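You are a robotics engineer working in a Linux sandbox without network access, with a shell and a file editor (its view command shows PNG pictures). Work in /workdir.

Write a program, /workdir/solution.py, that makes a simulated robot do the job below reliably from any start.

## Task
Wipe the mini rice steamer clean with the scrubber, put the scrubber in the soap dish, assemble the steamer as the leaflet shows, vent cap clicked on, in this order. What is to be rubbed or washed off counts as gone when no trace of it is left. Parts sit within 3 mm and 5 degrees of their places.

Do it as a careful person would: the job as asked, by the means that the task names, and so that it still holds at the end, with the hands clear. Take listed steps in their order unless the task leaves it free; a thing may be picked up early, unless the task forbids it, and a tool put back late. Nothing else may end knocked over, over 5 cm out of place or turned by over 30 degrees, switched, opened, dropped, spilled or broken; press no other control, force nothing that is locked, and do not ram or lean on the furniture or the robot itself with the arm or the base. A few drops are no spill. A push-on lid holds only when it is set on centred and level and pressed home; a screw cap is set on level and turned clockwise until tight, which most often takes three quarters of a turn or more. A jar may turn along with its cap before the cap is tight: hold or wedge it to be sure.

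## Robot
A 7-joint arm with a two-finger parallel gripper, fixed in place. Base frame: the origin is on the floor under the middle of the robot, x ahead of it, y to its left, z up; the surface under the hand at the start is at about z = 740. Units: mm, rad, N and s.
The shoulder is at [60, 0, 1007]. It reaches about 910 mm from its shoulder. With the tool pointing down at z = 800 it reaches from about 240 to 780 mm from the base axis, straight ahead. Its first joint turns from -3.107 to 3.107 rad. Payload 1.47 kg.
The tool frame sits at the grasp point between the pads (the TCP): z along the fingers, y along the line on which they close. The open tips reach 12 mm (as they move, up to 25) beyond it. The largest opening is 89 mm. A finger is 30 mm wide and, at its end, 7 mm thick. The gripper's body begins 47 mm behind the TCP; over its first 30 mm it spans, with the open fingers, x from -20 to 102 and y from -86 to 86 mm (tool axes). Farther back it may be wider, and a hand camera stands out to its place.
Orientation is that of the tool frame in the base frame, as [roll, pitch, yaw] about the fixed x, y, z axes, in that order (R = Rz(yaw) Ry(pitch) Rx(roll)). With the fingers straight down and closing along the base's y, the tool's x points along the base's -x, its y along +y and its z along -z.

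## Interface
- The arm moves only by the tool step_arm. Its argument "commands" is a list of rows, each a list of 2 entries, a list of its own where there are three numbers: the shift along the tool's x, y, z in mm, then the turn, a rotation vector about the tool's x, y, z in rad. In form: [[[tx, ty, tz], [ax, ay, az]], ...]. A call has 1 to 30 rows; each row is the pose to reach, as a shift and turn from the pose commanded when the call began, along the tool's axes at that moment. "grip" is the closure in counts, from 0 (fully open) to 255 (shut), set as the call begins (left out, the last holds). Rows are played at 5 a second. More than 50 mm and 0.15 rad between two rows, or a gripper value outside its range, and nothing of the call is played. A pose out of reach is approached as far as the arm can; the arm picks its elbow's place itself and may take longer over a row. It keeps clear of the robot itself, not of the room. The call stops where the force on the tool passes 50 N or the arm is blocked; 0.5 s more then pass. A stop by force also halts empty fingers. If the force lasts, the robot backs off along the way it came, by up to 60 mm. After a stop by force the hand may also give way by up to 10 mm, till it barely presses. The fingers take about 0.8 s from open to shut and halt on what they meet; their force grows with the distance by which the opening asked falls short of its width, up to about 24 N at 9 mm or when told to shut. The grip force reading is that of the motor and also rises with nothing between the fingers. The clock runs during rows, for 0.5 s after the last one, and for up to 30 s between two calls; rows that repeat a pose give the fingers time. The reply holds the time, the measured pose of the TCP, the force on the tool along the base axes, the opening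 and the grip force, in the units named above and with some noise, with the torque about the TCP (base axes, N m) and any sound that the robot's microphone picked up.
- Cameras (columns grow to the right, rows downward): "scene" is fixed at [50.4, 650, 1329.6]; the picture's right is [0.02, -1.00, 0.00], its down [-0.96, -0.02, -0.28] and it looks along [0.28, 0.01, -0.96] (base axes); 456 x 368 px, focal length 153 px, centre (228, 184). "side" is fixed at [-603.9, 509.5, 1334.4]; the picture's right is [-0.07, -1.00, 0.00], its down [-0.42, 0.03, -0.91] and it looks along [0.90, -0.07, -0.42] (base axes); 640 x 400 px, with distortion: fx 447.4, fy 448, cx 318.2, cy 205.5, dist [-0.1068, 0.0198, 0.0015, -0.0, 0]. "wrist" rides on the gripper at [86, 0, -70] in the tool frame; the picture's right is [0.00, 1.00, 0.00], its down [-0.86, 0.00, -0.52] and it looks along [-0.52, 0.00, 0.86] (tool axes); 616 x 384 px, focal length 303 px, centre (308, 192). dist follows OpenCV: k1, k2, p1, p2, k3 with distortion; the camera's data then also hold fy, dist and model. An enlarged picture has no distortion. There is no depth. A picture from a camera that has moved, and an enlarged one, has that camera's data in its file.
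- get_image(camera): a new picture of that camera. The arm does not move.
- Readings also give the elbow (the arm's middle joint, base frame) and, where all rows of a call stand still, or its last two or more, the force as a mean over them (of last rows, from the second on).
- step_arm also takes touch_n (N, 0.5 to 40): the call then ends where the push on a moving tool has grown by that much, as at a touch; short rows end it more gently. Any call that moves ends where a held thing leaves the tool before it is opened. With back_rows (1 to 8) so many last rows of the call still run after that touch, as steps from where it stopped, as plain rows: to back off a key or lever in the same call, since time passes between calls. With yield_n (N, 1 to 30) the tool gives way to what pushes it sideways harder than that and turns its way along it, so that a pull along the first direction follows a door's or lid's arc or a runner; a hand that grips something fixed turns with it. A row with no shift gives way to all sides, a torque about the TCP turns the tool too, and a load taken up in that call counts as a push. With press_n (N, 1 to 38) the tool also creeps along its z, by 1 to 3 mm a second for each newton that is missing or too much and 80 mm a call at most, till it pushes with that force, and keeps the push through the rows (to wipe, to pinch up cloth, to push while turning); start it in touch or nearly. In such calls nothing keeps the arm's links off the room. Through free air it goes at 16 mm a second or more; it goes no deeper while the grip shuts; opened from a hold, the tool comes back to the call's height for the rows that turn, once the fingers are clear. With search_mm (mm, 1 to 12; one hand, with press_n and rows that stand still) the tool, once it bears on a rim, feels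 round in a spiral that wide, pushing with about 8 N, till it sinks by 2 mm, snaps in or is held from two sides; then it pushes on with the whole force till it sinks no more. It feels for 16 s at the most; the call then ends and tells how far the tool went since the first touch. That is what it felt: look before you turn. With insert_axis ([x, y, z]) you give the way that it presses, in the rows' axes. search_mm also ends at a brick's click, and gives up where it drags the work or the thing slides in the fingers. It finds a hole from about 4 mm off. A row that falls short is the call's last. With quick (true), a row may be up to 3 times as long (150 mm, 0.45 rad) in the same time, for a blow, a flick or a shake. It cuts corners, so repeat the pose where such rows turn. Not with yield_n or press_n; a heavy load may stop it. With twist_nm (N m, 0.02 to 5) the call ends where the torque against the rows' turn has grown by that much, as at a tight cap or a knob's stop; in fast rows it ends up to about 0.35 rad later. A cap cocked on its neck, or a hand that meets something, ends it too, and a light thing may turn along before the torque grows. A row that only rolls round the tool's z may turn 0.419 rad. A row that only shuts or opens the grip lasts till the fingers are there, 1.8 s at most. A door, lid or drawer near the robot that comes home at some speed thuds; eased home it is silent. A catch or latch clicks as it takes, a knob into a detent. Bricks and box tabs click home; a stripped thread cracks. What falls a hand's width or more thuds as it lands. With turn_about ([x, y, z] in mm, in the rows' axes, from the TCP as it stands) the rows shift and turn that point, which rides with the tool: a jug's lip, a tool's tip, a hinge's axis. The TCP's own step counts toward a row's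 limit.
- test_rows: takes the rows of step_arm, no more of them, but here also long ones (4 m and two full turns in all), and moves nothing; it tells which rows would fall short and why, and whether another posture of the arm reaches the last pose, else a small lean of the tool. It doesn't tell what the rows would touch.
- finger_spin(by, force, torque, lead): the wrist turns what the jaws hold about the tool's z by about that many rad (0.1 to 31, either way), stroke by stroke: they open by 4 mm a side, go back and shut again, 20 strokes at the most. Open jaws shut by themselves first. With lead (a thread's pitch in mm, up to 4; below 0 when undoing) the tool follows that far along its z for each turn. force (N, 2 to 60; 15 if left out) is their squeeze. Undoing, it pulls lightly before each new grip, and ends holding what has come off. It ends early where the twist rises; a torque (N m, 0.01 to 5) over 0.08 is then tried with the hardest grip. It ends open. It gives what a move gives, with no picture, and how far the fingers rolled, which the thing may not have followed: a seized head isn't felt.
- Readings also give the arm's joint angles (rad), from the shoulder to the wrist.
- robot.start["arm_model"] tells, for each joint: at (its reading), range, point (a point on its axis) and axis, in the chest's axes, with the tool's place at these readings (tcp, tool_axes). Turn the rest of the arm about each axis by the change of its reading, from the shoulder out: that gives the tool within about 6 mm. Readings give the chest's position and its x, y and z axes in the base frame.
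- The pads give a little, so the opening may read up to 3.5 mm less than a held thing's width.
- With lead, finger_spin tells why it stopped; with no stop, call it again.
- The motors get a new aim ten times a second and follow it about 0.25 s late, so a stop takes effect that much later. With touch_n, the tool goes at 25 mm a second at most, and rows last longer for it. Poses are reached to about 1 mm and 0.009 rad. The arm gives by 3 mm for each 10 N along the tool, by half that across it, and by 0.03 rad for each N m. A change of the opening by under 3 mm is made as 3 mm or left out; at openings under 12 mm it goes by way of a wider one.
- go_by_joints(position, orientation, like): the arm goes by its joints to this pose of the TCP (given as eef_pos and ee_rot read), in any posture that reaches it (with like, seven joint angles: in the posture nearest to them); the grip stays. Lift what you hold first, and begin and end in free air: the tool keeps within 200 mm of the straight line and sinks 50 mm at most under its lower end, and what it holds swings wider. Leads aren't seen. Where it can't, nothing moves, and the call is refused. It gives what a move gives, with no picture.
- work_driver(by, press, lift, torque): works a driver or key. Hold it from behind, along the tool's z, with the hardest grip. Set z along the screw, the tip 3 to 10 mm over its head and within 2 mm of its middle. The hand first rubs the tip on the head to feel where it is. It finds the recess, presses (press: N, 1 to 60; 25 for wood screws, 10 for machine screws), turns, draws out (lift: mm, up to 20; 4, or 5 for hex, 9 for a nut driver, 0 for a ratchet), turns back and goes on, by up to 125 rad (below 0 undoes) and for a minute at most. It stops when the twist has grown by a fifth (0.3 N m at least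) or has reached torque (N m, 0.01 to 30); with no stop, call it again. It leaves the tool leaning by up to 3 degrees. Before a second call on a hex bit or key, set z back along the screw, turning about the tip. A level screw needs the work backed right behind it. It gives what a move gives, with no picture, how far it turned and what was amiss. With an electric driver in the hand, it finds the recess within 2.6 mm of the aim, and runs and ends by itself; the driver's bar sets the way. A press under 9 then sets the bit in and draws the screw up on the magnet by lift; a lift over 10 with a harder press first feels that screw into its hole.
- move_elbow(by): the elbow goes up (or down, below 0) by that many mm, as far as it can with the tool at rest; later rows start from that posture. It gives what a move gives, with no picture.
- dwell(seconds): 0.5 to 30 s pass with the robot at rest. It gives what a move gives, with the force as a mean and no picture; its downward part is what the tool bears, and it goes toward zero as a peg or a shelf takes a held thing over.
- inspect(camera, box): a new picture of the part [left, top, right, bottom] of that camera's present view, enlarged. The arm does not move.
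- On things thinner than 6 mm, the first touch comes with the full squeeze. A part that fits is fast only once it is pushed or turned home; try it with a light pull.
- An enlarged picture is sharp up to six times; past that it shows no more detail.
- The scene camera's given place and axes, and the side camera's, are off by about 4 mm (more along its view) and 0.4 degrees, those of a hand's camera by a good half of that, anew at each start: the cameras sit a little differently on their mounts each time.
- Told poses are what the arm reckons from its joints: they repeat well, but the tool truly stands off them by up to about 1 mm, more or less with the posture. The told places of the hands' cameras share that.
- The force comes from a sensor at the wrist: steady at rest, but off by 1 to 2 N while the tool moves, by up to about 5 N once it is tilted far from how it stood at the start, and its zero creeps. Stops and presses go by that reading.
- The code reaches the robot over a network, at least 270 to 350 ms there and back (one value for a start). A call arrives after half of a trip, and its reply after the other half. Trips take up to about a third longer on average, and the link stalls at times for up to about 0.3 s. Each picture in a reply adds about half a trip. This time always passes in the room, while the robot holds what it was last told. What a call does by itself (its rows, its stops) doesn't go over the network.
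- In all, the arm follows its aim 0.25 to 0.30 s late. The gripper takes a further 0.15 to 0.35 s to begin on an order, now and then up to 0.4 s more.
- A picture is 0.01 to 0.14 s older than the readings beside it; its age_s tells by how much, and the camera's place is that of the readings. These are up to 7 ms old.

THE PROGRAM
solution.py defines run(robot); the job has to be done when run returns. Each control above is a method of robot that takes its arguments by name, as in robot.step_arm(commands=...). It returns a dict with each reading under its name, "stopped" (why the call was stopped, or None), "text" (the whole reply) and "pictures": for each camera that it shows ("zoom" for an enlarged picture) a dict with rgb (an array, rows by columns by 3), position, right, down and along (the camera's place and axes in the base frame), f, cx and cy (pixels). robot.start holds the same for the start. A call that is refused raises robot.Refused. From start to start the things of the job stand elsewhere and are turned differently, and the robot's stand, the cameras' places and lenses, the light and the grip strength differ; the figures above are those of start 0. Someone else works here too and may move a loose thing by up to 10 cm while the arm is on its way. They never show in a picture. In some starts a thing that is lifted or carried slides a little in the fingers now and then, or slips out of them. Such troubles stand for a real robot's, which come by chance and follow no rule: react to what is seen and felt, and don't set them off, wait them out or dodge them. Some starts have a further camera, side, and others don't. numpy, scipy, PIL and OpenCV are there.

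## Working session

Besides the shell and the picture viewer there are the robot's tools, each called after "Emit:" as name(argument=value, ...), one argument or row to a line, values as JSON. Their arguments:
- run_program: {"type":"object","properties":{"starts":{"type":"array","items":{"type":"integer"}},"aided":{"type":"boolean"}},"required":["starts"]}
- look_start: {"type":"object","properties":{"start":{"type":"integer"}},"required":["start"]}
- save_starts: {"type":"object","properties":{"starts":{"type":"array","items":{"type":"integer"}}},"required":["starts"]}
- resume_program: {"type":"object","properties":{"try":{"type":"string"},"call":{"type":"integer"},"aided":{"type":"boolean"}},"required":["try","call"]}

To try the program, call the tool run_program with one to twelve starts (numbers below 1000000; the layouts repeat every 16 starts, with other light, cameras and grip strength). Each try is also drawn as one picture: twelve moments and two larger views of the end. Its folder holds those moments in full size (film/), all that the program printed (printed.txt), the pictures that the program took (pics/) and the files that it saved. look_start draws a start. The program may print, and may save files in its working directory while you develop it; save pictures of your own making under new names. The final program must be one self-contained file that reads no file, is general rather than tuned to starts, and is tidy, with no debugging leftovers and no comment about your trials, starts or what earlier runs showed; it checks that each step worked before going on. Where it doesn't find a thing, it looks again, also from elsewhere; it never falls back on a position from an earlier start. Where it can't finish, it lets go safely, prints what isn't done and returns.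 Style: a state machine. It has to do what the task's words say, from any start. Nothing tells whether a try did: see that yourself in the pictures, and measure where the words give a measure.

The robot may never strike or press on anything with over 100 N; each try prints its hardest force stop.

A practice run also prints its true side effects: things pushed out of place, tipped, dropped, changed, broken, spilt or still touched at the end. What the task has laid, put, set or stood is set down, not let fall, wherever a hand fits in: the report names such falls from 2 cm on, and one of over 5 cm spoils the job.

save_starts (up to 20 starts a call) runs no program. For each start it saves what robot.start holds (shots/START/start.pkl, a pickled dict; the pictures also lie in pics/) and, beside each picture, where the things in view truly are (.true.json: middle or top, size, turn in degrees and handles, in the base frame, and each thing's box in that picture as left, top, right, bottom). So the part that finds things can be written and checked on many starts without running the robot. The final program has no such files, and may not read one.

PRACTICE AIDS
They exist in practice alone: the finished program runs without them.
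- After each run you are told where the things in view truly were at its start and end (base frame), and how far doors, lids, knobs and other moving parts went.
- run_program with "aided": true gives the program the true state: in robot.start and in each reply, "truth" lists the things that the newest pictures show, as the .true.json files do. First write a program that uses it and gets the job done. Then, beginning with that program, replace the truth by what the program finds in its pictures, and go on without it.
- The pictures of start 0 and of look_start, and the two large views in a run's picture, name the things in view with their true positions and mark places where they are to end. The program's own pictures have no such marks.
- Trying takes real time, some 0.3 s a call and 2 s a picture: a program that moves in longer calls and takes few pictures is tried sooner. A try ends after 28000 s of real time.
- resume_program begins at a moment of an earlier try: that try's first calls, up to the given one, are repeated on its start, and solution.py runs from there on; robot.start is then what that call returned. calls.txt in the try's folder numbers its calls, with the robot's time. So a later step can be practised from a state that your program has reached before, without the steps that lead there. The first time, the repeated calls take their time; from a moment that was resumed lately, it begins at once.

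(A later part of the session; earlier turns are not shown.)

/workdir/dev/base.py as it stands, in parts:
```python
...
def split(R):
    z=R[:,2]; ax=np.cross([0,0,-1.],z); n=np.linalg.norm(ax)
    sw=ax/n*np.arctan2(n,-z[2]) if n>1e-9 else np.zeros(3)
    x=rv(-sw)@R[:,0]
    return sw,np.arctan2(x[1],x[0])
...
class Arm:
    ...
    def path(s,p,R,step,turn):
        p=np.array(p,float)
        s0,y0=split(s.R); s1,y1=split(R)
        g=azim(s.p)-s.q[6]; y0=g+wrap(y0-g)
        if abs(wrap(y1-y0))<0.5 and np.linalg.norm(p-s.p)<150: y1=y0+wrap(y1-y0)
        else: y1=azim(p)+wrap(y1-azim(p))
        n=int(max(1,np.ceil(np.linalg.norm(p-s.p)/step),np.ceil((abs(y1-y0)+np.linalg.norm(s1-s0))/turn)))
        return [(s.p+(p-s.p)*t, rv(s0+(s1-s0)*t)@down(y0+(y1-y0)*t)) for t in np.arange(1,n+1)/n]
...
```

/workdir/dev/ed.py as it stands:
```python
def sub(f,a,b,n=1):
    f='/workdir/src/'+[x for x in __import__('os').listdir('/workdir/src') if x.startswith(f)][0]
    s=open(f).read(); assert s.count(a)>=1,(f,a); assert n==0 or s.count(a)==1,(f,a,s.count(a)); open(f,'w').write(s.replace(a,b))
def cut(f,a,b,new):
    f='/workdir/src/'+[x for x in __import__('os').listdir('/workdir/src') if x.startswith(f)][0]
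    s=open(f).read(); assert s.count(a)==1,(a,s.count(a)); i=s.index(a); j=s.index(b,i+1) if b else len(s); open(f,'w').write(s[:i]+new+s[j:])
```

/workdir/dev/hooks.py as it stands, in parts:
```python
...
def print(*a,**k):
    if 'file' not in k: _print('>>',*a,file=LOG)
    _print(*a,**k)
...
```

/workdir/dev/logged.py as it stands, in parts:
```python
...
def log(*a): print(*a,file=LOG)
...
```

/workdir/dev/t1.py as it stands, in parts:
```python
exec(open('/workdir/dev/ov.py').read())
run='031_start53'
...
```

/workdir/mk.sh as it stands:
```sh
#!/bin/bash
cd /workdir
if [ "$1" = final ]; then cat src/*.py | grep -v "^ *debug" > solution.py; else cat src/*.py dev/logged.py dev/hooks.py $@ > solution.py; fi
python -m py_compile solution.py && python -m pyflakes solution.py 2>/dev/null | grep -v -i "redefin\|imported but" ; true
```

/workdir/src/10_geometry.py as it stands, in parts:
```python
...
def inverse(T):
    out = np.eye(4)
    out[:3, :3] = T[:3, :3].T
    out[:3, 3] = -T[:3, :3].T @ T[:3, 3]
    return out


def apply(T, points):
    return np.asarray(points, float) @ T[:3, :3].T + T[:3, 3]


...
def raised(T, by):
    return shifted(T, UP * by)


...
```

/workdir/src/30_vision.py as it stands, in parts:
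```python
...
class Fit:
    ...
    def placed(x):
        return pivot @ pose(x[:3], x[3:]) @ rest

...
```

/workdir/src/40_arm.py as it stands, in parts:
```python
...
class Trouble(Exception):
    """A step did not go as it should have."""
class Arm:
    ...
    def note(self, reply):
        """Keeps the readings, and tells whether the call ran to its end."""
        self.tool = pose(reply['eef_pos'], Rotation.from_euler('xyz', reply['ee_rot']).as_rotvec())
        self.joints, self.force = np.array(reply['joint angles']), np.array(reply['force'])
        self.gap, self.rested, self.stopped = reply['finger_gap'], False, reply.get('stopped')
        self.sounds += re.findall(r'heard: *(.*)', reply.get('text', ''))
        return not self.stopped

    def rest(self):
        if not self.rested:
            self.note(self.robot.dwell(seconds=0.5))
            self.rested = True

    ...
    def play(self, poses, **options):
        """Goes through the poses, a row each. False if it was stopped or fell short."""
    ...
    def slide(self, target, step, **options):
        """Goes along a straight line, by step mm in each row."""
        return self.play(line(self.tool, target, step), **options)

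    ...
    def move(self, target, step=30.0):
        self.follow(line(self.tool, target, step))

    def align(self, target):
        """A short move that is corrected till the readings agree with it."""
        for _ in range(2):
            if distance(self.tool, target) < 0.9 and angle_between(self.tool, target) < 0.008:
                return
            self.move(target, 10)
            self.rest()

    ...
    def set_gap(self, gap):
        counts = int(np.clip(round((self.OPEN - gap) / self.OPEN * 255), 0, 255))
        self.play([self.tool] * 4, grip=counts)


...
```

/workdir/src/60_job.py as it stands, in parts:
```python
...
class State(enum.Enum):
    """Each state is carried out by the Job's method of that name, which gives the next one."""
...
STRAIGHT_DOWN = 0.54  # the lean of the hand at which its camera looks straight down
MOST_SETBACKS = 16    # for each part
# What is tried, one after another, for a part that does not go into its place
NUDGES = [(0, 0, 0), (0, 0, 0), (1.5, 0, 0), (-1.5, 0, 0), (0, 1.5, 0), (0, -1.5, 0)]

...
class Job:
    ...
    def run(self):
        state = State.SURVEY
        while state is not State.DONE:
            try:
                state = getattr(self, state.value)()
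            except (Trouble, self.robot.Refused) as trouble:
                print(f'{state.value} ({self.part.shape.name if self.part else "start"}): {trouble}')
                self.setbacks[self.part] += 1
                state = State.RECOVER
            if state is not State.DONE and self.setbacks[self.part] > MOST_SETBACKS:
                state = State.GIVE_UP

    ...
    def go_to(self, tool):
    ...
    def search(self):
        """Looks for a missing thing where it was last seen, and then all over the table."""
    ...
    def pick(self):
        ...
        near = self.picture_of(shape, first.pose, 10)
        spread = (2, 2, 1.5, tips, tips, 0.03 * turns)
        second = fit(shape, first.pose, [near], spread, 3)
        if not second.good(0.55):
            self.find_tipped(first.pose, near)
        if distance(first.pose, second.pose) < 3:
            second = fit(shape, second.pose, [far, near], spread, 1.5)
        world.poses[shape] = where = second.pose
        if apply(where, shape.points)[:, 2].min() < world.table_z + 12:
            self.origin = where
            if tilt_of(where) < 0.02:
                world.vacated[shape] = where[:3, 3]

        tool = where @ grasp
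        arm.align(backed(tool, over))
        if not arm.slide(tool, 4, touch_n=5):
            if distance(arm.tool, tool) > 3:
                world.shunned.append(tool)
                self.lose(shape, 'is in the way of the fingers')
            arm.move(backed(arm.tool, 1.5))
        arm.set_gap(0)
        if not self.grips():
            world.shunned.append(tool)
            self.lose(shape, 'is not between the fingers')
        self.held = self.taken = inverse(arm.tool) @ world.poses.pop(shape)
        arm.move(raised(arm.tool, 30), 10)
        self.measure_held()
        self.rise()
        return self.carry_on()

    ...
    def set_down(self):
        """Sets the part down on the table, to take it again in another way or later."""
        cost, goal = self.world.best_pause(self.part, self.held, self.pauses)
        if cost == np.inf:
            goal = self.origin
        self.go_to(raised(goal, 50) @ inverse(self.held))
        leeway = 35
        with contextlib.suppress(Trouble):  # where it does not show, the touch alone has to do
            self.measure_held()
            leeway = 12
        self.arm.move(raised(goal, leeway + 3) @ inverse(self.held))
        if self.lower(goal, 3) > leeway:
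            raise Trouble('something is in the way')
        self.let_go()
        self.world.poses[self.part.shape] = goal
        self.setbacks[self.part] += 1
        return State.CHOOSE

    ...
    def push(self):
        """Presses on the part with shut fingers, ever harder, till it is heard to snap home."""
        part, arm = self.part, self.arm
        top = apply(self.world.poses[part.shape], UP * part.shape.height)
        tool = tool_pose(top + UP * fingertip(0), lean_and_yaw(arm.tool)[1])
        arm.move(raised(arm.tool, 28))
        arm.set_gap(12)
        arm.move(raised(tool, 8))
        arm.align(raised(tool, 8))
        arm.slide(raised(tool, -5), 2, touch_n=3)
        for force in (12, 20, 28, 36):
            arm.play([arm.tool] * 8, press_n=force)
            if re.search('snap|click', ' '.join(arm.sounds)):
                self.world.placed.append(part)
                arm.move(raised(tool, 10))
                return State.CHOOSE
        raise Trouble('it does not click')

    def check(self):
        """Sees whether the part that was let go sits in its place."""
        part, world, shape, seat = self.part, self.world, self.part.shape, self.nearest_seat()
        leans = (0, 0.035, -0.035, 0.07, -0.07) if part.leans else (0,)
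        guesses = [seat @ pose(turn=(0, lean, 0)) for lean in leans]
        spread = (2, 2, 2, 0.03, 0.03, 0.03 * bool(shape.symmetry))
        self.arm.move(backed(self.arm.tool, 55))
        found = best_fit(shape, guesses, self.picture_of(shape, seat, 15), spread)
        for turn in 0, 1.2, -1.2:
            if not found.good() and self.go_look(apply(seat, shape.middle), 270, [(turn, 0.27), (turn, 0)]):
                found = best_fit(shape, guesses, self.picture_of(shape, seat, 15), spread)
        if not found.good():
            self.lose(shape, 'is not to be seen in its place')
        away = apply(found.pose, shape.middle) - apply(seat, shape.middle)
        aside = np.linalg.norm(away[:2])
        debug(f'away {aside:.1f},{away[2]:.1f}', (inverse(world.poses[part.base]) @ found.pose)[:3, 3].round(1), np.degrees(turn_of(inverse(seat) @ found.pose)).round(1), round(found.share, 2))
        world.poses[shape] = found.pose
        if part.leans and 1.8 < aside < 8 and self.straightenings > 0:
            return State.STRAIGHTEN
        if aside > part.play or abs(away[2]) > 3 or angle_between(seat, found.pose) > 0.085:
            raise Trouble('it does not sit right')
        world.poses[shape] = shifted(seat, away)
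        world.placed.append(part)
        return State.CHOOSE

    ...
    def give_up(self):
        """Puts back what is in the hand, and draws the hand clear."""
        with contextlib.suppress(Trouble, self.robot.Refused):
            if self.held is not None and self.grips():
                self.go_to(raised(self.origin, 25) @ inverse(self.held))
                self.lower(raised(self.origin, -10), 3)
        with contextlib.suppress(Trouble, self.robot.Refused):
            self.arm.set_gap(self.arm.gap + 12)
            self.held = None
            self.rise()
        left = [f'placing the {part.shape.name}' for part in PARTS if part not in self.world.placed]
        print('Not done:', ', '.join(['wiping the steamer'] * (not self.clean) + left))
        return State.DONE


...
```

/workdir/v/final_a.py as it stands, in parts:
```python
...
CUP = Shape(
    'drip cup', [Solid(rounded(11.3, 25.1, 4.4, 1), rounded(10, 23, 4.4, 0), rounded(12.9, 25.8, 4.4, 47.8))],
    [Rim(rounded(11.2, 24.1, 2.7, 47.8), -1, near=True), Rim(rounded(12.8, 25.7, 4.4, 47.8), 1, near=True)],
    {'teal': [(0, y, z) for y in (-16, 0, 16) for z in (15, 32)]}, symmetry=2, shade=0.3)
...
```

```bash
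cd /workdir && grep "^==\|^##\|^>>" runs/034_start44/log.txt | sed -n '26,80p' | cut -c1-150 | tr '\n' '|' ; echo; awk '/== pick valve/{f=1} f' runs/034_start44/log.txt | head -120 | grep -v "dwell\|inspect" | cut -c1-200
```

```text
## sealing ring short by 5.6|== check sealing ring call 183|## sealing ring away 0.4,0.3 [ -0.4  -0.1 121.3] [ 0.1 -0.1  0. ] 0.99|== choose sealing ring call 186|== pick lid call 186|== place lid call 200|## lid short by 0.9|== check lid call 212|## lid away 0.5,0.3 [  0.6  -0.4 130.8] [-0.3 -0.1  0.1] 0.96|== choose lid call 215|== pick valve call 215|>> pick (valve): the valve is no longer where it was|== recover valve call 220|== choose valve call 222|== search valve call 222|== choose valve call 226|== pick valve call 226|== place valve call 240|## valve short by 3.7|== check valve call 251|## valve away 0.4,-0.3 [-0.3 42.1 29.4] [-0.1 -0.1 -0. ] 1.0|== choose valve call 254|== pick vent cap call 254|== place vent cap call 268|## vent cap short by 1.2|== push vent cap call 279|>> push (vent cap): it does not click|== recover vent cap call 287|== choose vent cap call 291|== pick vent cap call 291|== place vent cap call 305|>> place (vent cap): the lid is no longer where it was|== recover vent cap call 309|== set_down vent cap call 309|>> set_down (vent cap): stopped in row 1: the force on the tool passed its limit at 50 N (the readings are from after the stop); the commanded pose is|== recover vent cap call 316|== set_down vent cap call 317|>> set_down (vent cap): stopped in row 2: the force on the tool passed its limit at 63 N (the readings are from after the stop); the commanded pose is|== recover vent cap call 322|== set_down vent cap call 323|>> set_down (vent cap): stopped in row 2: the force on the tool passed its limit at 60 N (the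 readings are from after the stop); the commanded pose is|== recover vent cap call 328|== set_down vent cap call 329|>> set_down (vent cap): stopped in row 2: the force on the tool passed its limit at 61 N (the readings are from after the stop); the commanded pose is|== recover vent cap call 334|== set_down vent cap call 335|>> set_down (vent cap): stopped in row 2: the force on the tool passed its limit at 61 N (the readings are from after the stop); the commanded pose is|== recover vent cap call 340|== set_down vent cap call 341|>> set_down (vent cap): stopped in row 2: the force on the tool passed its limit at 62 N (the readings are from after the stop); the commanded pose is|== recover vent cap call 346|== set_down vent cap call 347|>> set_down (vent cap): stopped in row 2: the force on the tool passed its limit at 60 N (the readings are from after the stop); the commanded pose is|== recover vent cap call 352|== set_down vent cap call 353|
== pick valve call 215
  216 412s step_arm {'commands': 4, 'grip': 145} [416.2, 440.2, 1000.0] F [-0.4, 0.0, -0.3] M [0.0, -0.06, 0.01] gap 38.4 gf 0.0   
  217 418s step_arm {'commands': 28} [68.0, 619.5, 993.7] F [-0.5, -0.2, -0.4] M [0.03, -0.08, -0.01] gap 38.4 gf 0.1   
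  218 421s step_arm {'commands': 8} [68.1, 627.5, 868.5] F [-0.4, 0.0, -0.5] M [-0.01, -0.06, -0.01] gap 38.4 gf 0.1   
FIT 059_pick_valve 0.08 n163 [ 71.  635.2 745.2] y0.0 t0.0 d [ 2.7  8.2 -0.5] [0. 0. 0.] T [74.0, 623.0, 754.0] y134.0 t0 z[744.0, 765.0]
FIT 060_fit_tipped_valve 1.00 n163 [ 74.3 621.8 754.4] y-0.0 t0.7 d [0.1 0.8 0.5] [-2.3  1.7  0. ] T [74.0, 623.0, 754.0] y134.0 t0 z[744.0, 765.0]
!! Trouble('the valve is no longer where it was')
>> pick (valve): the valve is no longer where it was
== recover valve call 220
  221 425s step_arm {'commands': 4, 'grip': 145} [67.8, 627.2, 868.2] F [-0.4, -0.3, -0.6] M [0.04, -0.07, -0.01] gap 38.4 gf 0.0   
  222 427s step_arm {'commands': 8} [67.8, 620.4, 994.0] F [-0.5, 0.0, -0.6] M [0.0, -0.08, -0.01] gap 38.4 gf 0.1   
== choose valve call 222
== search valve call 222
  223 430s step_arm {'commands': 4, 'grip': 0} [67.9, 620.5, 994.0] F [-0.5, 0.0, -0.5] M [-0.01, -0.07, -0.01] gap 88.8 gf 0.1   
  224 432s step_arm {'commands': 7} [65.4, 589.0, 1057.0] F [-0.1, -0.4, -0.7] M [0.08, -0.01, -0.04] gap 88.8 gf 0.1   
  226 get_image {'camera': 'wrist'}
== choose valve call 226
== pick valve call 226
  227 438s step_arm {'commands': 4, 'grip': 145} [65.1, 589.2, 1056.8] F [-0.4, -0.2, -0.8] M [0.07, -0.05, -0.07] gap 38.4 gf 0.1   
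  228 441s step_arm {'commands': 7} [74.2, 622.3, 993.5] F [-0.3, -0.2, -0.7] M [0.03, -0.06, -0.01] gap 38.4 gf 0.1   
  229 443s step_arm {'commands': 7} [74.7, 622.5, 872.4] F [-0.2, -0.2, -0.6] M [0.02, -0.04, -0.01] gap 38.4 gf 0.0   
FIT 061_pick_valve 1.00 n163 [ 74.5 622.2 754.5] y0.0 t0.0 d [-0.1 -0.3  5.4] [0. 0. 0.] T [74.0, 623.0, 754.0] y134.0 t0 z[744.0, 765.0]
  232 446s step_arm {'commands': 3} [74.8, 622.6, 801.3] F [-0.5, 0.0, -0.4] M [-0.01, -0.1, -0.02] gap 38.4 gf 0.1   
FIT 062_pick_valve 1.00 n163 [ 74.6 622.4 755.1] y0.0 t0.0 d [0.2 0.2 0.6] [0. 0. 0.] T [74.0, 623.0, 754.0] y134.0 t0 z[744.0, 765.0]
FIT 063_pick_valve 1.00 n326 [ 74.6 622.4 755.1] y0.0 t0.0 d [-0.1  0.   0.1] [0. 0. 0.] T [74.0, 623.0, 754.0] y134.0 t0 z[744.0, 765.0]
  235 450s step_arm {'commands': 6, 'touch_n': 5} [75.0, 622.9, 778.0] F [-0.5, -0.1, -0.5] M [0.02, -0.09, -0.01] gap 38.4 gf 0.1   
  236 453s step_arm {'commands': 4, 'grip': 255} [74.9, 622.9, 778.2] F [-0.4, -0.2, -0.1] M [0.03, -0.04, -0.01] gap 18.1 gf 28.1   
  237 454s step_arm {'commands': 4} [74.8, 622.3, 808.4] F [-0.5, -0.2, -0.7] M [0.03, -0.08, -0.02] gap 18.1 gf 28.2   
FIT 064_measure_held_valve 1.00 n68 [ 74.6 621.8 784.9] y0.0 t0.2 d [0.1 0.2 0. ] [-0.1 -0.2 -0. ] T [75.0, 622.0, 784.0] y135.0 t0 z[774.0, 795.0]
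  240 459s step_arm {'commands': 10} [74.2, 621.6, 1002.8] F [-0.4, 0.1, -0.5] M [-0.02, -0.07, -0.01] gap 18.1 gf 28.2   
== place valve call 240
  241 462s step_arm {'commands': 12} [454.2, 479.4, 1003.5] F [-0.7, 0.1, -0.6] M [-0.02, -0.12, -0.01] gap 18.1 gf 28.0   
  242 464s step_arm {'commands': 3} [458.3, 482.5, 971.9] F [-0.5, -0.3, -0.4] M [0.04, -0.08, -0.01] gap 18.1 gf 27.8   
FIT 065_measure_base_lid 0.90 n109 [429.1 450.9 903.3] y-42.3 t0.0 d [ 0.1 -0.4 -0.2] [0.  0.  0.2] T [434.0, 456.0, 903.0] y-42.0 t0 z[871.0, 934.0]
FIT 066_measure_held_valve 1.00 n68 [457.9 482.3 949. ] y-42.4 t0.1 d [-0.1  0.   0.1] [-0.  -0.1 -0. ] T [458.0, 482.0, 948.0] y92.0 t0 z[938.0, 959.0]
  246 468s step_arm {'commands': 2} [457.8, 481.8, 952.3] F [-0.3, -0.2, -0.9] M [0.02, -0.05, -0.01] gap 18.1 gf 28.8   
FIT 067_measure_held_valve 1.00 n68 [457.8 481.7 929.5] y-42.4 t0.1 d [ 0.1 -0.  -0.1] [ 0.  0. -0.] T [458.0, 482.0, 929.0] y92.0 t0 z[918.0, 939.0]
FIT 068_measure_base_lid 0.89 n94 [429.2 451.  903.1] y-42.3 t0.0 d [ 0.1  0.1 -0.1] [ 0.  0. -0.] T [434.0, 456.0, 903.0] y-42.0 t0 z[871.0, 934.0]
  250 473s step_arm {'commands': 8, 'touch_n': 4} [458.1, 482.5, 938.3] F [-0.8, -0.3, 0.1] M [0.0, -0.08, -0.01] gap 18.1 gf 27.6 q [ 0.88  0.56 -0.    1.36  0.01  1.22  0.05] STOP stopped in row 7: 
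## valve short by 3.7
  251 475s step_arm {'commands': 4, 'grip': 168} [458.1, 482.5, 938.3] F [-0.5, -0.3, -0.5] M [0.04, -0.07, -0.01] gap 30.0 gf 0.0   
== check valve call 251
  252 476s step_arm {'commands': 2} [457.9, 481.7, 992.7] F [-0.2, 0.0, -0.8] M [0.0, -0.04, -0.01] gap 30.0 gf 0.0   
FIT 069_check_valve 1.00 n77 [457.3 482.3 911.4] y-42.3 t0.1 d [-0.1  0.3 -0.3] [-0.1 -0.  -0. ] T [458.0, 483.0, 911.0] y92.0 t0 z[901.0, 922.0]
## valve away 0.4,-0.3 [-0.3 42.1 29.4] [-0.1 -0.1 -0. ] 1.0
== choose valve call 254
== pick vent cap call 254
  255 480s step_arm {'commands': 4, 'grip': 89} [457.9, 481.5, 992.9] F [-0.5, 0.1, -0.3] M [-0.03, -0.08, -0.01] gap 58.0 gf 0.0   
  256 484s step_arm {'commands': 11} [531.8, 169.7, 990.6] F [-0.4, -0.2, -0.3] M [0.03, -0.07, 0.0] gap 58.0 gf 0.0   
  257 486s step_arm {'commands': 6} [533.0, 168.1, 878.7] F [-0.5, -0.2, -0.4] M [0.02, -0.09, -0.01] gap 58.0 gf 0.0   
FIT 070_pick_cap 0.92 n275 [532.5 168.7 757.9] y0.0 t0.0 d [-0.  -0.3 -0.3] [0. 0. 0.] T [533.0, 169.0, 757.0] y141.0 t0 z[744.0, 771.0]
  260 489s step_arm {'commands': 3} [532.9, 168.5, 804.0] F [-0.9, 0.0, -0.5] M [-0.02, -0.13, -0.01] gap 58.0 gf 0.1   
FIT 071_pick_cap 0.94 n275 [532.3 168.6 757.8] y0.0 t0.0 d [-0.2 -0.1 -0.2] [0. 0. 0.] T [533.0, 169.0, 757.0] y141.0 t0 z[744.0, 771.0]
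FIT 072_pick_cap 0.93 n550 [532.4 168.7 757.9] y0.0 t0.0 d [0.1 0.  0.1] [0. 0. 0.] T [533.0, 169.0, 757.0] y141.0 t0 z[744.0, 771.0]
  263 493s step_arm {'commands': 7, 'touch_n': 5} [532.8, 168.8, 777.3] F [-0.7, -0.1, -0.5] M [0.0, -0.12, -0.01] gap 58.0 gf 0.1   
  264 496s step_arm {'commands': 4, 'grip': 255} [532.8, 168.7, 777.6] F [-0.6, -0.2, -0.3] M [0.02, -0.1, 0.0] gap 37.9 gf 27.9   
  265 497s step_arm {'commands': 4} [532.8, 168.8, 807.9] F [0.0, 0.0, -0.5] M [-0.01, -0.02, -0.01] gap 37.9 gf 28.0   
FIT 073_measure_held_cap 1.00 n181 [532.2 168.9 787.6] y0.0 t0.4 d [-0.2 -0.   0.2] [-0.3  0.3 -0. ] T [533.0, 169.0, 788.0] y141.0 t0 z[774.0, 801.0]
  268 502s step_arm {'commands': 10} [533.3, 170.0, 1003.8] F [-0.6, -0.8, -0.9] M [0.08, -0.07, -0.01] gap 37.9 gf 27.6   
== place vent cap call 268
  269 506s step_arm {'commands': 11} [455.3, 477.9, 1002.8] F [0.0, -0.6, -1.0] M [0.11, -0.01, -0.02] gap 37.7 gf 27.7   
  270 507s step_arm {'commands': 3} [457.3, 482.5, 980.5] F [-0.9, -0.2, -0.6] M [0.03, -0.15, 0.0] gap 37.7 gf 27.0   
FIT 074_measure_base_lid 0.90 n93 [429.2 451.  903.1] y-42.2 t0.0 d [0. 0. 0.] [0.  0.  0.1] T [434.0, 456.0, 903.0] y-42.0 t0 z[871.0, 934.0]
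FIT 075_measure_held_cap 0.99 n176 [456.8 482.  962.9] y47.7 t0.5 d [ 0.   0.  -2.3] [ 0.2  0.2 -0. ] T [457.0, 482.0, 963.0] y-169.0 t1 z[949.0, 977.0]
  274 511s step_arm {'commands': 3} [458.0, 482.7, 960.5] F [-0.7, 0.1, -0.2] M [-0.02, -0.12, -0.01] gap 37.7 gf 27.9   
FIT 076_measure_held_cap 0.98 n176 [457.6 481.9 942. ] y47.7 t0.1 d [ 0.1 -0.  -0.1] [ 0.1 -0.  -0. ] T [458.0, 482.0, 942.0] y-169.0 t0 z[928.0, 956.0]
FIT 077_measure_base_lid 0.79 n95 [429.2 451.2 903. ] y-42.3 t0.0 d [ 0.   0.2 -0.2] [ 0.  0. -0.] T [434.0, 456.0, 903.0] y-42.0 t0 z[871.0, 934.0]
  278 517s step_arm {'commands': 12, 'touch_n': 4} [458.0, 482.3, 933.5] F [-0.6, -0.2, 0.3] M [-0.03, -0.05, 0.0] gap 37.7 gf 27.6 q [ 0.85  0.57  0.04  1.35 -0.02  1.23 -0.21] STOP stopped in row 12
## vent cap short by 1.2
  279 519s step_arm {'commands': 4, 'grip': 112} [458.0, 482.3, 933.6] F [-0.4, 0.0, -0.5] M [-0.01, -0.08, 0.0] gap 50.0 gf 0.0   
== push vent cap call 279
  280 521s step_arm {'commands': 1} [457.6, 483.0, 960.7] F [-0.4, -0.1, -0.4] M [0.01, -0.08, -0.01] gap 50.0 gf 0.0   
  281 523s step_arm {'commands': 4, 'grip': 221} [457.5, 483.0, 960.6] F [-0.2, -0.2, -0.5] M [0.02, -0.04, -0.01] gap 12.0 gf 0.0   
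  282 525s step_arm {'commands': 1} [458.2, 482.0, 962.6] F [-0.6, -0.3, -0.2] M [0.03, -0.12, 0.0] gap 12.0 gf 0.2   
  283 528s step_arm {'commands': 7, 'touch_n': 3} [457.9, 482.4, 954.9] F [-0.8, -0.6, 0.7] M [-0.02, -0.04, 0.0] gap 12.0 gf 0.5 q [ 0.85  0.55  0.04  1.32 -0.03  1.26 -0.21] STOP stopped in row 7: t
  284 530s step_arm {'commands': 8, 'press_n': 12} [457.9, 482.7, 953.2] F [-2.1, -0.9, 10.4] M [-0.15, 0.04, -0.01] gap 12.0 gf 0.2   
  285 532s step_arm {'commands': 8, 'press_n': 20} [458.2, 482.9, 953.1] F [-4.6, -4.3, 20.1] M [-0.37, 0.24, -0.01] gap 12.0 gf 0.3   
  286 535s step_arm {'commands': 8, 'press_n': 28} [458.3, 483.2, 953.1] F [-5.6, -6.8, 27.4] M [-0.48, 0.29, 0.0] gap 12.0 gf 0.7   
  287 538s step_arm {'commands': 8, 'press_n': 36} [459.1, 483.8, 953.0] F [-6.8, -7.8, 35.8] M [-0.59, 0.43, -0.01] gap 12.5 gf 1.2   
!! Trouble('it does not click')
>> push (vent cap): it does not click
== recover vent cap call 287
  289 542s step_arm {'commands': 4, 'grip': 112} [460.2, 484.6, 952.6] F [-0.5, 0.0, -0.5] M [-0.01, -0.09, 0.0] gap 50.0 gf 0.1   heard: snap
  290 543s step_arm {'commands': 4} [451.9, 475.7, 964.0] F [-0.5, 0.1, -0.7] M [-0.03, -0.07, -0.01] gap 50.0 gf 0.1   
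  291 545s step_arm {'commands': 2} [455.6, 478.9, 992.9] F [-0.9, -0.1, -0.8] M [0.0, -0.15, -0.01] gap 50.0 gf 0.1   
== choose vent cap call 291
== pick vent cap call 291
  292 548s step_arm {'commands': 4, 'grip': 89} [455.6, 478.8, 992.9] F [-0.4, -0.1, -0.3] M [0.01, -0.07, 0.0] gap 58.0 gf 0.1   
  293 549s step_arm {'commands': 4} [454.3, 477.8, 1035.8] F [-0.5, 0.0, -0.5] M [-0.02, -0.09, -0.01] gap 58.0 gf 0.1   
  294 550s step_arm {'commands': 1} [457.9, 482.0, 1035.7] F [-0.5, -0.3, -0.5] M [0.04, -0.11, -0.02] gap 58.0 gf 0.1   
```

View /workdir/runs/034_start44/film.png

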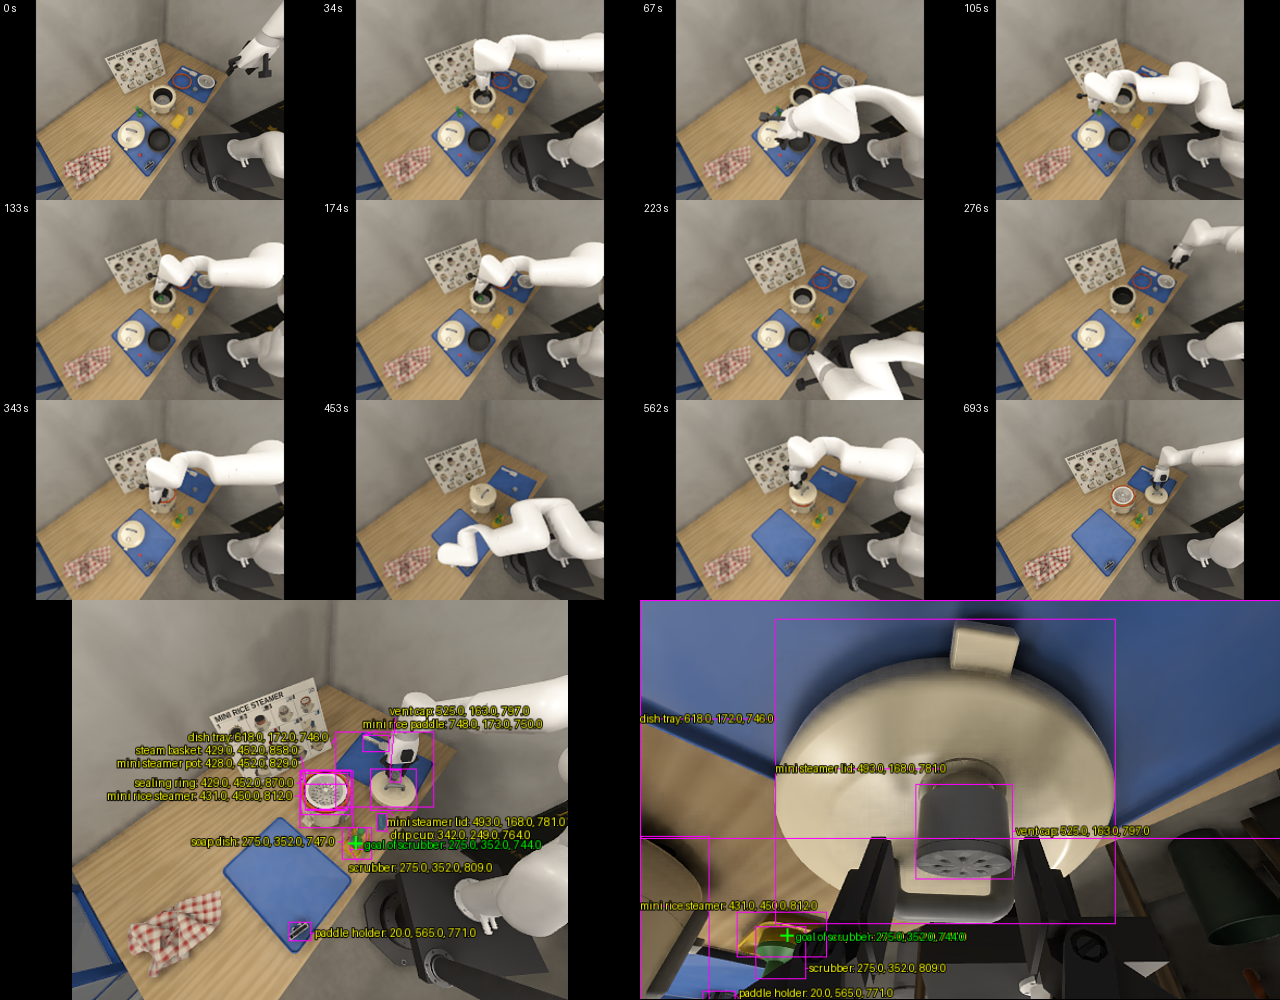

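```bash
cd /workdir && python - <<'EOF'
import glob,re
for d in sorted(glob.glob('runs/02[015]_*')+glob.glob('runs/03[24]_*')):
    L=open(d+'/log.txt').read().split('\n')
    for i,l in enumerate(L):
        if l.startswith('== push'):
            sh=[x for x in L[i-4:i] if 'short by' in x]; out=[]
            for x in L[i-3:i+12]:
                if x.startswith('== ') and x is not l and 'push' not in x: 
                    if 'recover' not in x: break
                m=re.search(r"\{(.*?)\} \[(\S+), (\S+), (\S+)\] F (\[.*?\])",x)
                if m and ('press' in m[1] or 'touch' in m[1] or 'heard' in x): out.append('%s z%s %s%s'%(re.sub(r"'commands': \d+,? ?|'",'',m[1]),m[4],m[5].replace(' ',''),' SNAP' if 'heard' in x else ''))
            print(d[5:],sh[-1].split()[-1] if sh else '', ' | '.join(out)[:210])
EOF
grep -h -o "STOP .*" runs/034_start44/log.txt | sed 's/[0-9.]\+/N/g' | sort | uniq -c | cut -c1-250; grep -A14 "== pick lid" runs/034_start44/log.txt | grep dwell | cut -c1-140;  awk '/== place lid/{f=1} f' runs/034_start44/log.txt | head -20 | grep dwell | cut -c1-140
```

```text
020_start16 1.1 touch_n: 4 z936.4 [0.1,-0.2,1.6] | touch_n: 3 z954.9 [0.1,0.0,1.5] | press_n: 12 z953.7 [-2.4,-3.9,10.8] SNAP
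020_start17 1.1 touch_n: 4 z933.2 [-0.4,0.2,0.7] | touch_n: 3 z954.4 [-0.2,0.0,0.6] | press_n: 12 z953.2 [-3.9,-0.2,11.6] SNAP
020_start18 1.1 touch_n: 4 z935.6 [0.1,0.0,0.1] | touch_n: 3 z954.5 [0.0,0.4,0.2] | press_n: 12 z953.1 [-5.0,0.2,11.1] SNAP
020_start19 1.3 touch_n: 4 z935.5 [0.4,-0.4,0.6] | touch_n: 3 z954.5 [0.3,-0.3,0.6] | press_n: 12 z953.1 [-2.5,-3.3,12.0] SNAP
020_start27 1.0 touch_n: 4 z935.5 [-0.5,0.1,0.7] | touch_n: 3 z954.2 [0.1,0.4,0.5] SNAP | press_n: 12 z954.1 [-2.5,-4.1,11.7]
020_start30 1.3 touch_n: 4 z935.6 [-0.8,0.1,0.8] | touch_n: 3 z954.5 [-0.6,-0.2,0.9] | press_n: 12 z953.4 [-3.4,-4.3,12.2] SNAP
021_start20 1.0 touch_n: 4 z935.6 [0.6,-0.2,0.8] | touch_n: 3 z954.1 [0.6,-0.4,0.5] | press_n: 12 z952.8 [-2.8,-4.2,12.0] SNAP
021_start21 0.8 touch_n: 4 z935.6 [-0.7,0.2,0.6] | touch_n: 3 z954.9 [-0.1,-0.1,0.2] | press_n: 12 z953.6 [-5.8,1.1,12.3] SNAP
021_start22 1.2 touch_n: 4 z936.8 [-0.5,0.4,0.8] | touch_n: 3 z954.0 [-0.6,0.6,1.1] | press_n: 12 z953.0 [-5.8,1.0,12.6] SNAP
021_start23 1.0 touch_n: 4 z934.8 [-0.3,-0.3,0.6] | touch_n: 3 z954.2 [0.1,-0.2,0.6] | press_n: 12 z953.2 [-6.0,-0.4,11.8] SNAP
021_start24 1.2 touch_n: 4 z936.6 [-0.5,0.2,0.8] | grip: 112 z936.6 [-0.3,0.4,-0.2] SNAP | touch_n: 3 z954.7 [-0.5,-0.1,0.8] | press_n: 12 z954.6 [-3.3,-2.8,11.4]
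021_start25 1.2 touch_n: 4 z935.7 [0.2,0.0,0.9] | touch_n: 3 z954.4 [0.3,-0.2,0.7] SNAP | press_n: 12 z954.3 [-2.6,-3.6,12.7]
021_start26 1.4 touch_n: 4 z934.7 [-0.6,0.2,0.7] | touch_n: 3 z954.7 [-0.8,0.1,0.6] | press_n: 12 z953.3 [-3.2,-3.3,12.2] SNAP
021_start28 1.0 touch_n: 4 z935.6 [-0.4,-0.4,0.5] | touch_n: 3 z954.5 [-0.1,-0.7,0.4] SNAP | press_n: 12 z954.4 [-3.0,-3.9,12.4]
021_start29 0.9 touch_n: 4 z936.0 [-0.7,0.2,0.6] | grip: 112 z936.0 [-0.4,0.2,-0.1] SNAP | touch_n: 3 z954.4 [-0.5,0.1,0.9] | press_n: 12 z954.3 [-4.4,-3.3,12.0]
021_start31 1.0 touch_n: 4 z935.3 [0.4,0.3,0.9] | touch_n: 3 z954.6 [0.5,0.2,0.7] | press_n: 12 z953.5 [-4.4,-2.7,12.3] SNAP
021_start32 1.2 touch_n: 4 z935.6 [-0.1,0.1,0.6] | touch_n: 3 z954.2 [-0.4,-0.1,0.8] | press_n: 12 z953.1 [-2.5,-4.3,11.8] SNAP
021_start33 1.5 touch_n: 4 z935.4 [-0.4,-0.3,0.3] | touch_n: 3 z954.4 [-0.2,-0.2,0.3] | press_n: 12 z953.1 [-5.4,-0.5,12.0] SNAP
025_start41 1.1 touch_n: 4 z935.9 [-0.5,-0.3,0.3] | touch_n: 3 z954.2 [-0.1,-0.3,0.4] | press_n: 12 z952.8 [-2.5,-3.1,13.0] SNAP
025_start42 1.6 touch_n: 4 z935.7 [0.4,-0.2,0.8] | touch_n: 3 z955.0 [0.1,-0.3,0.9] | press_n: 12 z953.7 [-0.4,-2.3,11.7] SNAP
025_start43 1.5 touch_n: 4 z936.5 [0.0,-0.5,0.9] | touch_n: 3 z955.8 [-0.2,-0.7,0.8] | press_n: 12 z954.5 [-2.1,-3.1,11.9] SNAP
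025_start44 1.3 touch_n: 4 z933.8 [-0.8,-0.4,-0.2] | touch_n: 3 z954.6 [-0.7,-0.3,0.2] | press_n: 12 z953.3 [-3.9,-4.4,11.7] SNAP
025_start45 1.1 touch_n: 4 z936.0 [-0.6,0.5,0.8] | touch_n: 3 z954.3 [-0.7,0.5,2.0] SNAP | press_n: 12 z954.2 [-3.5,-2.1,11.2]
025_start46 1.3 touch_n: 4 z935.4 [0.0,0.4,0.7] | touch_n: 3 z954.5 [-0.2,0.3,0.8] | press_n: 12 z953.2 [-2.9,-4.0,12.1] SNAP
025_start47 1.2 touch_n: 4 z935.3 [-0.4,-0.1,0.2] | touch_n: 3 z954.5 [-0.5,0.0,0.4] | press_n: 12 z953.2 [-4.4,-3.5,12.3] SNAP
025_start48 1.4 touch_n: 4 z936.3 [-0.4,-0.2,0.3] | touch_n: 3 z954.4 [-0.4,-0.2,0.5] | press_n: 12 z953.2 [-2.6,-3.8,11.9] SNAP
032_start53 1.1 touch_n: 4 z935.2 [-0.3,0.6,-0.1] | touch_n: 3 z954.7 [-0.2,0.0,0.3] | press_n: 12 z953.4 [-5.7,1.2,11.9] SNAP
034_start11 1.0 touch_n: 4 z936.4 [-0.1,-0.6,1.4] | touch_n: 3 z954.1 [-0.2,-0.2,0.8] | press_n: 12 z952.9 [-1.7,-3.3,10.7] SNAP
034_start44 1.2 touch_n: 4 z933.5 [-0.6,-0.2,0.3] | touch_n: 3 z954.9 [-0.8,-0.6,0.7] | press_n: 12 z953.2 [-2.1,-0.9,10.4] | press_n: 20 z953.1 [-4.6,-4.3,20.1] | press_n: 28 z953.1 [-5.6,-6.8,27.4] | press_n: 36 z953.0 [-6.8
034_start53 1.4 touch_n: 4 z932.9 [0.0,0.0,0.0] | touch_n: 3 z954.8 [-0.3,-0.1,0.2] | press_n: 12 z953.4 [-2.8,1.0,10.6] SNAP
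     10 STOP stopped in row N: the force on the tool changed by as much as was asked; the commanded pose now lies on the row's line, as far along as the tool got
     15 STOP stops so far: N, the hardest at N N | stopped in row N: the force on the tool passed its limit at N N (the readings are from after the stop); the commanded pose is now the measured one
      1 STOP stops so far: N, the hardest at N N | stopped in row N: the held thing left the tool; the commanded pose is now the measured one
  190 368s dwell {'seconds': 0.5} [224.1, 675.8, 917.9] F [-0.4, -0.1, -0.4] M [0.02, -0.07, -0.02] gap 33.6 gf 0.0   
  193 372s dwell {'seconds': 0.5} [223.8, 676.2, 846.9] F [-0.2, -0.3, -0.8] M [0.05, -0.04, -0.01] gap 33.6 gf 0.1   
  204 395s dwell {'seconds': 0.5} [416.0, 441.4, 991.4] F [-0.3, -0.1, -2.3] M [-0.02, -0.02, 0.01] gap 14.0 gf 27.9   
  208 399s dwell {'seconds': 0.5} [416.2, 441.3, 963.3] F [-0.4, -0.1, -2.2] M [-0.02, -0.04, 0.01] gap 14.0 gf 28.6   
```

```bash
cd /workdir && awk '/== place drip cup/{f=1} /== pick paddle holder/{f=0} f' runs/034_start53/log.txt | grep -v "dwell\|inspect" | cut -c1-185 | head -60
```

```text
== place drip cup call 315
  316 623s step_arm {'commands': 5} [446.4, -191.4, 1020.4] F [-0.1, 0.5, -0.7] M [-0.09, -0.02, 0.0] gap 51.2 gf 27.6   
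  317 626s step_arm {'commands': 7} [447.7, -191.7, 896.3] F [-0.5, 0.6, -1.0] M [-0.09, -0.08, -0.01] gap 51.2 gf 26.9   
FIT 080_measure_base_steamer 1.00 n26 [450.8 -82.6 809.3] y-91.9 t0.0 d [0.  0.2 0.2] [0.  0.  0.1] T [451.0, -85.0, 812.0] y-92.0 t0 z[740.0, 884.0]
FIT 081_measure_held_cup 0.99 n145 [ 447.6 -191.1  880.7] y-92.1 t0.4 d [ -0.   -0.  -12.3] [ 0.2  0.1 -0.1] T [447.0, -190.0, 881.0] y88.0 t0 z[857.0, 906.0]
  321 630s step_arm {'commands': 4} [447.2, -191.0, 864.3] F [0.1, 0.1, -0.6] M [-0.02, 0.02, -0.01] gap 51.2 gf 26.6   
FIT 082_measure_held_cup 0.97 n144 [ 447.3 -191.1  849.3] y-91.9 t0.4 d [ 0.3 -0.  -0.3] [-0.1 -0.2  0. ] T [447.0, -190.0, 850.0] y88.0 t1 z[826.0, 874.0]
FIT 083_measure_base_steamer 0.95 n22 [450.7 -82.9 809.3] y-91.9 t0.0 d [-0.1 -0.3 -0. ] [ 0.  0. -0.] T [451.0, -85.0, 812.0] y-92.0 t0 z[740.0, 884.0]
  325 635s step_arm {'commands': 11, 'touch_n': 4} [447.6, -190.5, 843.0] F [-0.1, 0.4, -0.5] M [-0.03, 0.0, -0.01] gap 51.2 gf 27.6 q [-0.43  0.07 -0.03  2.35  0.02  0.73  1.13] STOP s
## drip cup short by 4.3
!! Trouble('it does not go into its place')
>> place (drip cup): it does not go into its place
== recover drip cup call 325
== place drip cup call 326
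!! Trouble('its place is out of reach with this grip')
>> place (drip cup): its place is out of reach with this grip
== recover drip cup call 326
== set_down drip cup call 326
  327 640s step_arm {'commands': 9} [447.7, -188.8, 1007.7] F [0.0, 0.1, -0.9] M [-0.02, 0.0, -0.01] gap 51.2 gf 27.0   
  328 642s step_arm {'commands': 5} [297.1, -198.4, 1008.5] F [0.3, 0.3, -0.4] M [-0.05, 0.05, -0.01] gap 51.2 gf 27.3   
  329 645s step_arm {'commands': 9} [296.0, -197.5, 829.2] F [-0.5, 0.2, -0.8] M [-0.03, -0.06, -0.01] gap 51.2 gf 26.4   
FIT 084_measure_held_cup 1.00 n138 [ 295.9 -197.1  818.2] y-80.8 t0.2 d [-0.2  0.  -4.5] [ 0.1  0.1 -0. ] T [296.0, -196.0, 819.0] y99.0 t0 z[795.0, 843.0]
  332 649s step_arm {'commands': 2} [297.5, -198.8, 789.6] F [-0.4, 0.2, -0.6] M [-0.04, -0.05, -0.01] gap 51.2 gf 26.5   
  333 652s step_arm {'commands': 8, 'touch_n': 3} [296.7, -198.0, 774.1] F [0.1, 0.5, 0.5] M [-0.1, 0.02, -0.01] gap 51.2 gf 26.5 q [-0.46 -0.1  -0.25  2.82 -0.04  0.42  0.75] STOP stop
  334 654s step_arm {'commands': 4, 'grip': 73} [296.7, -198.0, 774.1] F [0.0, 0.6, -0.4] M [-0.09, -0.01, -0.01] gap 63.6 gf 0.0   
== choose drip cup call 334
== pick drip cup call 334
  335 656s step_arm {'commands': 4, 'grip': 50} [296.7, -198.0, 774.1] F [0.1, 0.6, -0.4] M [-0.1, 0.01, -0.01] gap 71.6 gf 0.1   
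  336 658s step_arm {'commands': 4} [296.6, -198.0, 891.7] F [0.3, 0.4, -0.4] M [-0.06, 0.05, -0.01] gap 71.6 gf 0.0   
FIT 085_pick_cup 0.97 n224 [ 296.8 -197.9  764.1] y-81.1 t0.0 d [0.4 0.  0.5] [ 0.  0. -0.] T [296.0, -197.0, 764.0] y99.0 t0 z[740.0, 788.0]
  339 662s step_arm {'commands': 3} [296.0, -197.5, 817.3] F [-0.2, 0.4, -0.7] M [-0.06, -0.03, -0.01] gap 71.6 gf 0.2   
FIT 086_pick_cup 0.99 n224 [ 296.6 -197.7  763.5] y-81.2 t0.0 d [-0.2  0.2 -0.6] [ 0.   0.  -0.1] T [296.0, -197.0, 764.0] y99.0 t0 z[740.0, 788.0]
FIT 087_pick_cup 0.99 n448 [ 296.7 -197.7  763.6] y-81.2 t0.0 d [ 0.1 -0.   0.1] [0.  0.  0.1] T [296.0, -197.0, 764.0] y99.0 t0 z[740.0, 788.0]
  342 666s step_arm {'commands': 7, 'touch_n': 5} [296.8, -197.9, 791.3] F [0.2, 0.0, -0.4] M [-0.01, 0.02, -0.01] gap 71.6 gf 0.1   
  343 668s step_arm {'commands': 4, 'grip': 255} [297.2, -198.1, 791.6] F [-0.5, 1.0, 2.4] M [-0.04, 0.07, -0.01] gap 51.7 gf 27.3   
  344 670s step_arm {'commands': 4} [297.0, -197.8, 820.8] F [0.0, 0.3, -0.8] M [-0.05, 0.0, -0.01] gap 51.7 gf 27.7   
FIT 088_measure_held_cup 0.99 n164 [ 296.7 -197.4  792.6] y-81.2 t0.4 d [-0.  -0.4  0.1] [ 0.2  0.3 -0. ] T [297.0, -197.0, 793.0] y99.0 t0 z[769.0, 817.0]
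  347 676s step_arm {'commands': 11} [296.0, -198.6, 1021.2] F [-0.1, 0.1, -0.7] M [-0.02, -0.02, 0.0] gap 51.7 gf 27.4   
== place drip cup call 347
  348 678s step_arm {'commands': 5} [446.6, -191.7, 1021.5] F [0.1, 0.2, -0.8] M [-0.03, 0.02, -0.01] gap 51.7 gf 27.6   
  349 681s step_arm {'commands': 7} [448.2, -191.0, 895.9] F [0.0, 0.2, -0.6] M [-0.03, -0.01, -0.01] gap 51.7 gf 27.7   
FIT 089_measure_base_steamer 1.00 n26 [450.6 -82.6 809.4] y-91.8 t0.0 d [-0.2  0.   0.1] [0. 0. 0.] T [451.0, -85.0, 812.0] y-92.0 t0 z[740.0, 884.0]
FIT 090_measure_held_cup 0.99 n164 [ 448.  -190.5  868.2] y-92.0 t0.4 d [ 0.1 -0.  -0.1] [-0.   0.1 -0. ] T [448.0, -190.0, 869.0] y88.0 t0 z[844.0, 893.0]
  353 685s step_arm {'commands': 2} [447.4, -191.3, 877.3] F [0.0, 0.2, -0.6] M [-0.03, 0.01, -0.01] gap 51.7 gf 28.3   
FIT 091_measure_held_cup 0.98 n163 [ 447.2 -191.2  849.9] y-92.0 t0.4 d [ 0.  -0.  -0.1] [-0.  -0.1  0. ] T [447.0, -190.0, 850.0] y88.0 t0 z[826.0, 874.0]
FIT 092_measure_base_steamer 1.00 n22 [450.8 -82.9 809.4] y-91.8 t0.0 d [ 0.2 -0.3  0. ] [0. 0. 0.] T [451.0, -85.0, 812.0] y-92.0 t0 z[740.0, 884.0]
  357 690s step_arm {'commands': 11, 'touch_n': 4} [446.7, -190.4, 851.6] F [-0.5, 0.5, 0.7] M [-0.07, -0.05, -0.01] gap 51.7 gf 27.5 q [-0.42  0.05 -0.04  2.34  0.01  0.76  1.13] STOP 
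## drip cup short by 0.2
  358 692s step_arm {'commands': 4, 'grip': 73} [446.8, -190.4, 851.6] F [-0.1, 0.4, -0.4] M [-0.06, -0.02, -0.01] gap 62.8 gf 0.0   
== check drip cup call 358
  359 694s step_arm {'commands': 2} [446.9, -190.0, 906.8] F [-0.1, 0.2, -0.5] M [-0.04, -0.01, -0.01] gap 62.8 gf 0.1   
FIT 093_check_cup 0.99 n164 [ 446.8 -189.8  823.6] y-91.6 t0.9 d [-0.3  0.6  0.1] [-0.9  0.   0.3] T [447.0, -189.0, 824.0] y89.0 t0 z[800.0, 848.0]
## drip cup away 0.7,0.1 [107.6  -0.4  59.3] [ 0.  -0.9  0.3] 0.99
== choose drip cup call 361
```

```bash
cd /workdir && cat > dev/z3.py <<'EOF'
import sys; sys.path.insert(0,'/workdir/dev')
from ed import *
sub('40','''    def rest(self):
''','''    def has_clicked(self):
        return bool(re.search('snap|click', ' '.join(self.sounds)))

    def has_collided(self):
        return bool(re.search('limit|blocked', self.stopped or ''))

    def rest(self):
''')
sub('60','''MOST_SETBACKS = 16    # for each part
''','''MOST_SETBACKS = 16    # for each part
COLLISION = 9         # counts as so many setbacks
''')
sub('60','''                self.setbacks[self.part] += 1
                state = State.RECOVER''','''                self.setbacks[self.part] += COLLISION if self.arm.has_collided() else 1
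                state = State.RECOVER''')
cut('60','''        arm.move(raised(tool, 8))
        arm.align(raised(tool, 8))''','''    def check(self):''','''        arm.move(raised(tool, 8))
        for force in (12, 20, 28, 36):
            arm.align(raised(tool, 8))
            arm.slide(raised(tool, -5), 2, touch_n=3)
            arm.play([arm.tool] * 8, press_n=force)
            arm.move(raised(tool, 8))  # it may snap only as the push eases
            arm.rest()
            if arm.has_clicked():
                self.world.placed.append(part)
                return State.CHOOSE
        raise Trouble('it does not click')

''')
sub('60','''        if apply(where, shape.points)[:, 2].min() < world.table_z + 12:
            self.origin = where''','''        on_table = apply(where, shape.points)[:, 2].min() < world.table_z + 12
        if on_table:
            self.origin = where''')
sub('60','''        self.held = self.taken = inverse(arm.tool) @ world.poses.pop(shape)
''','''        if part.clicks and not on_table and arm.has_clicked():  # it has gone home after all
            arm.set_gap(part.opening)
            world.placed.append(part)
            return State.CHOOSE
        self.held = self.taken = inverse(arm.tool) @ world.poses.pop(shape)
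''')
sub('60','''        self.arm.move(raised(goal, leeway + 3) @ inverse(self.held))
''','')
sub('60','''self.go_to(raised(self.origin, 25) @ inverse(self.held))''','''self.go_to(raised(self.origin, 100) @ inverse(self.held))''')
EOF
python dev/z3.py && ls runs/034_start44/st | sort -n | tr '\n' ' '; cat > dev/r1.py <<'EOF'
RESUME='/workdir/runs/034_start44/st/279.pkl'
PATCH=lambda J: J.arm.note(J.robot.start)
STOP_AFTER=lambda J,name: name=='check' and J.part.shape is CUP
EOF
./mk.sh dev/r1.py
```

```text
0.pkl 31.pkl 45.pkl 60.pkl 76.pkl 81.pkl 92.pkl 95.pkl 110.pkl 122.pkl 125.pkl 141.pkl 152.pkl 155.pkl 170.pkl 183.pkl 186.pkl 200.pkl 212.pkl 215.pkl 220.pkl 222.pkl 226.pkl 240.pkl 251.pkl 254.pkl 268.pkl 279.pkl 287.pkl 291.pkl 305.pkl 309.pkl 316.pkl 317.pkl 322.pkl 323.pkl 328.pkl 329.pkl 334.pkl 335.pkl 340.pkl 341.pkl 346.pkl 347.pkl 352.pkl 353.pkl 358.pkl 359.pkl 364.pkl 365.pkl 369.pkl 370.pkl 375.pkl 376.pkl 381.pkl 382.pkl 387.pkl 388.pkl 392.pkl 393.pkl 398.pkl 
```

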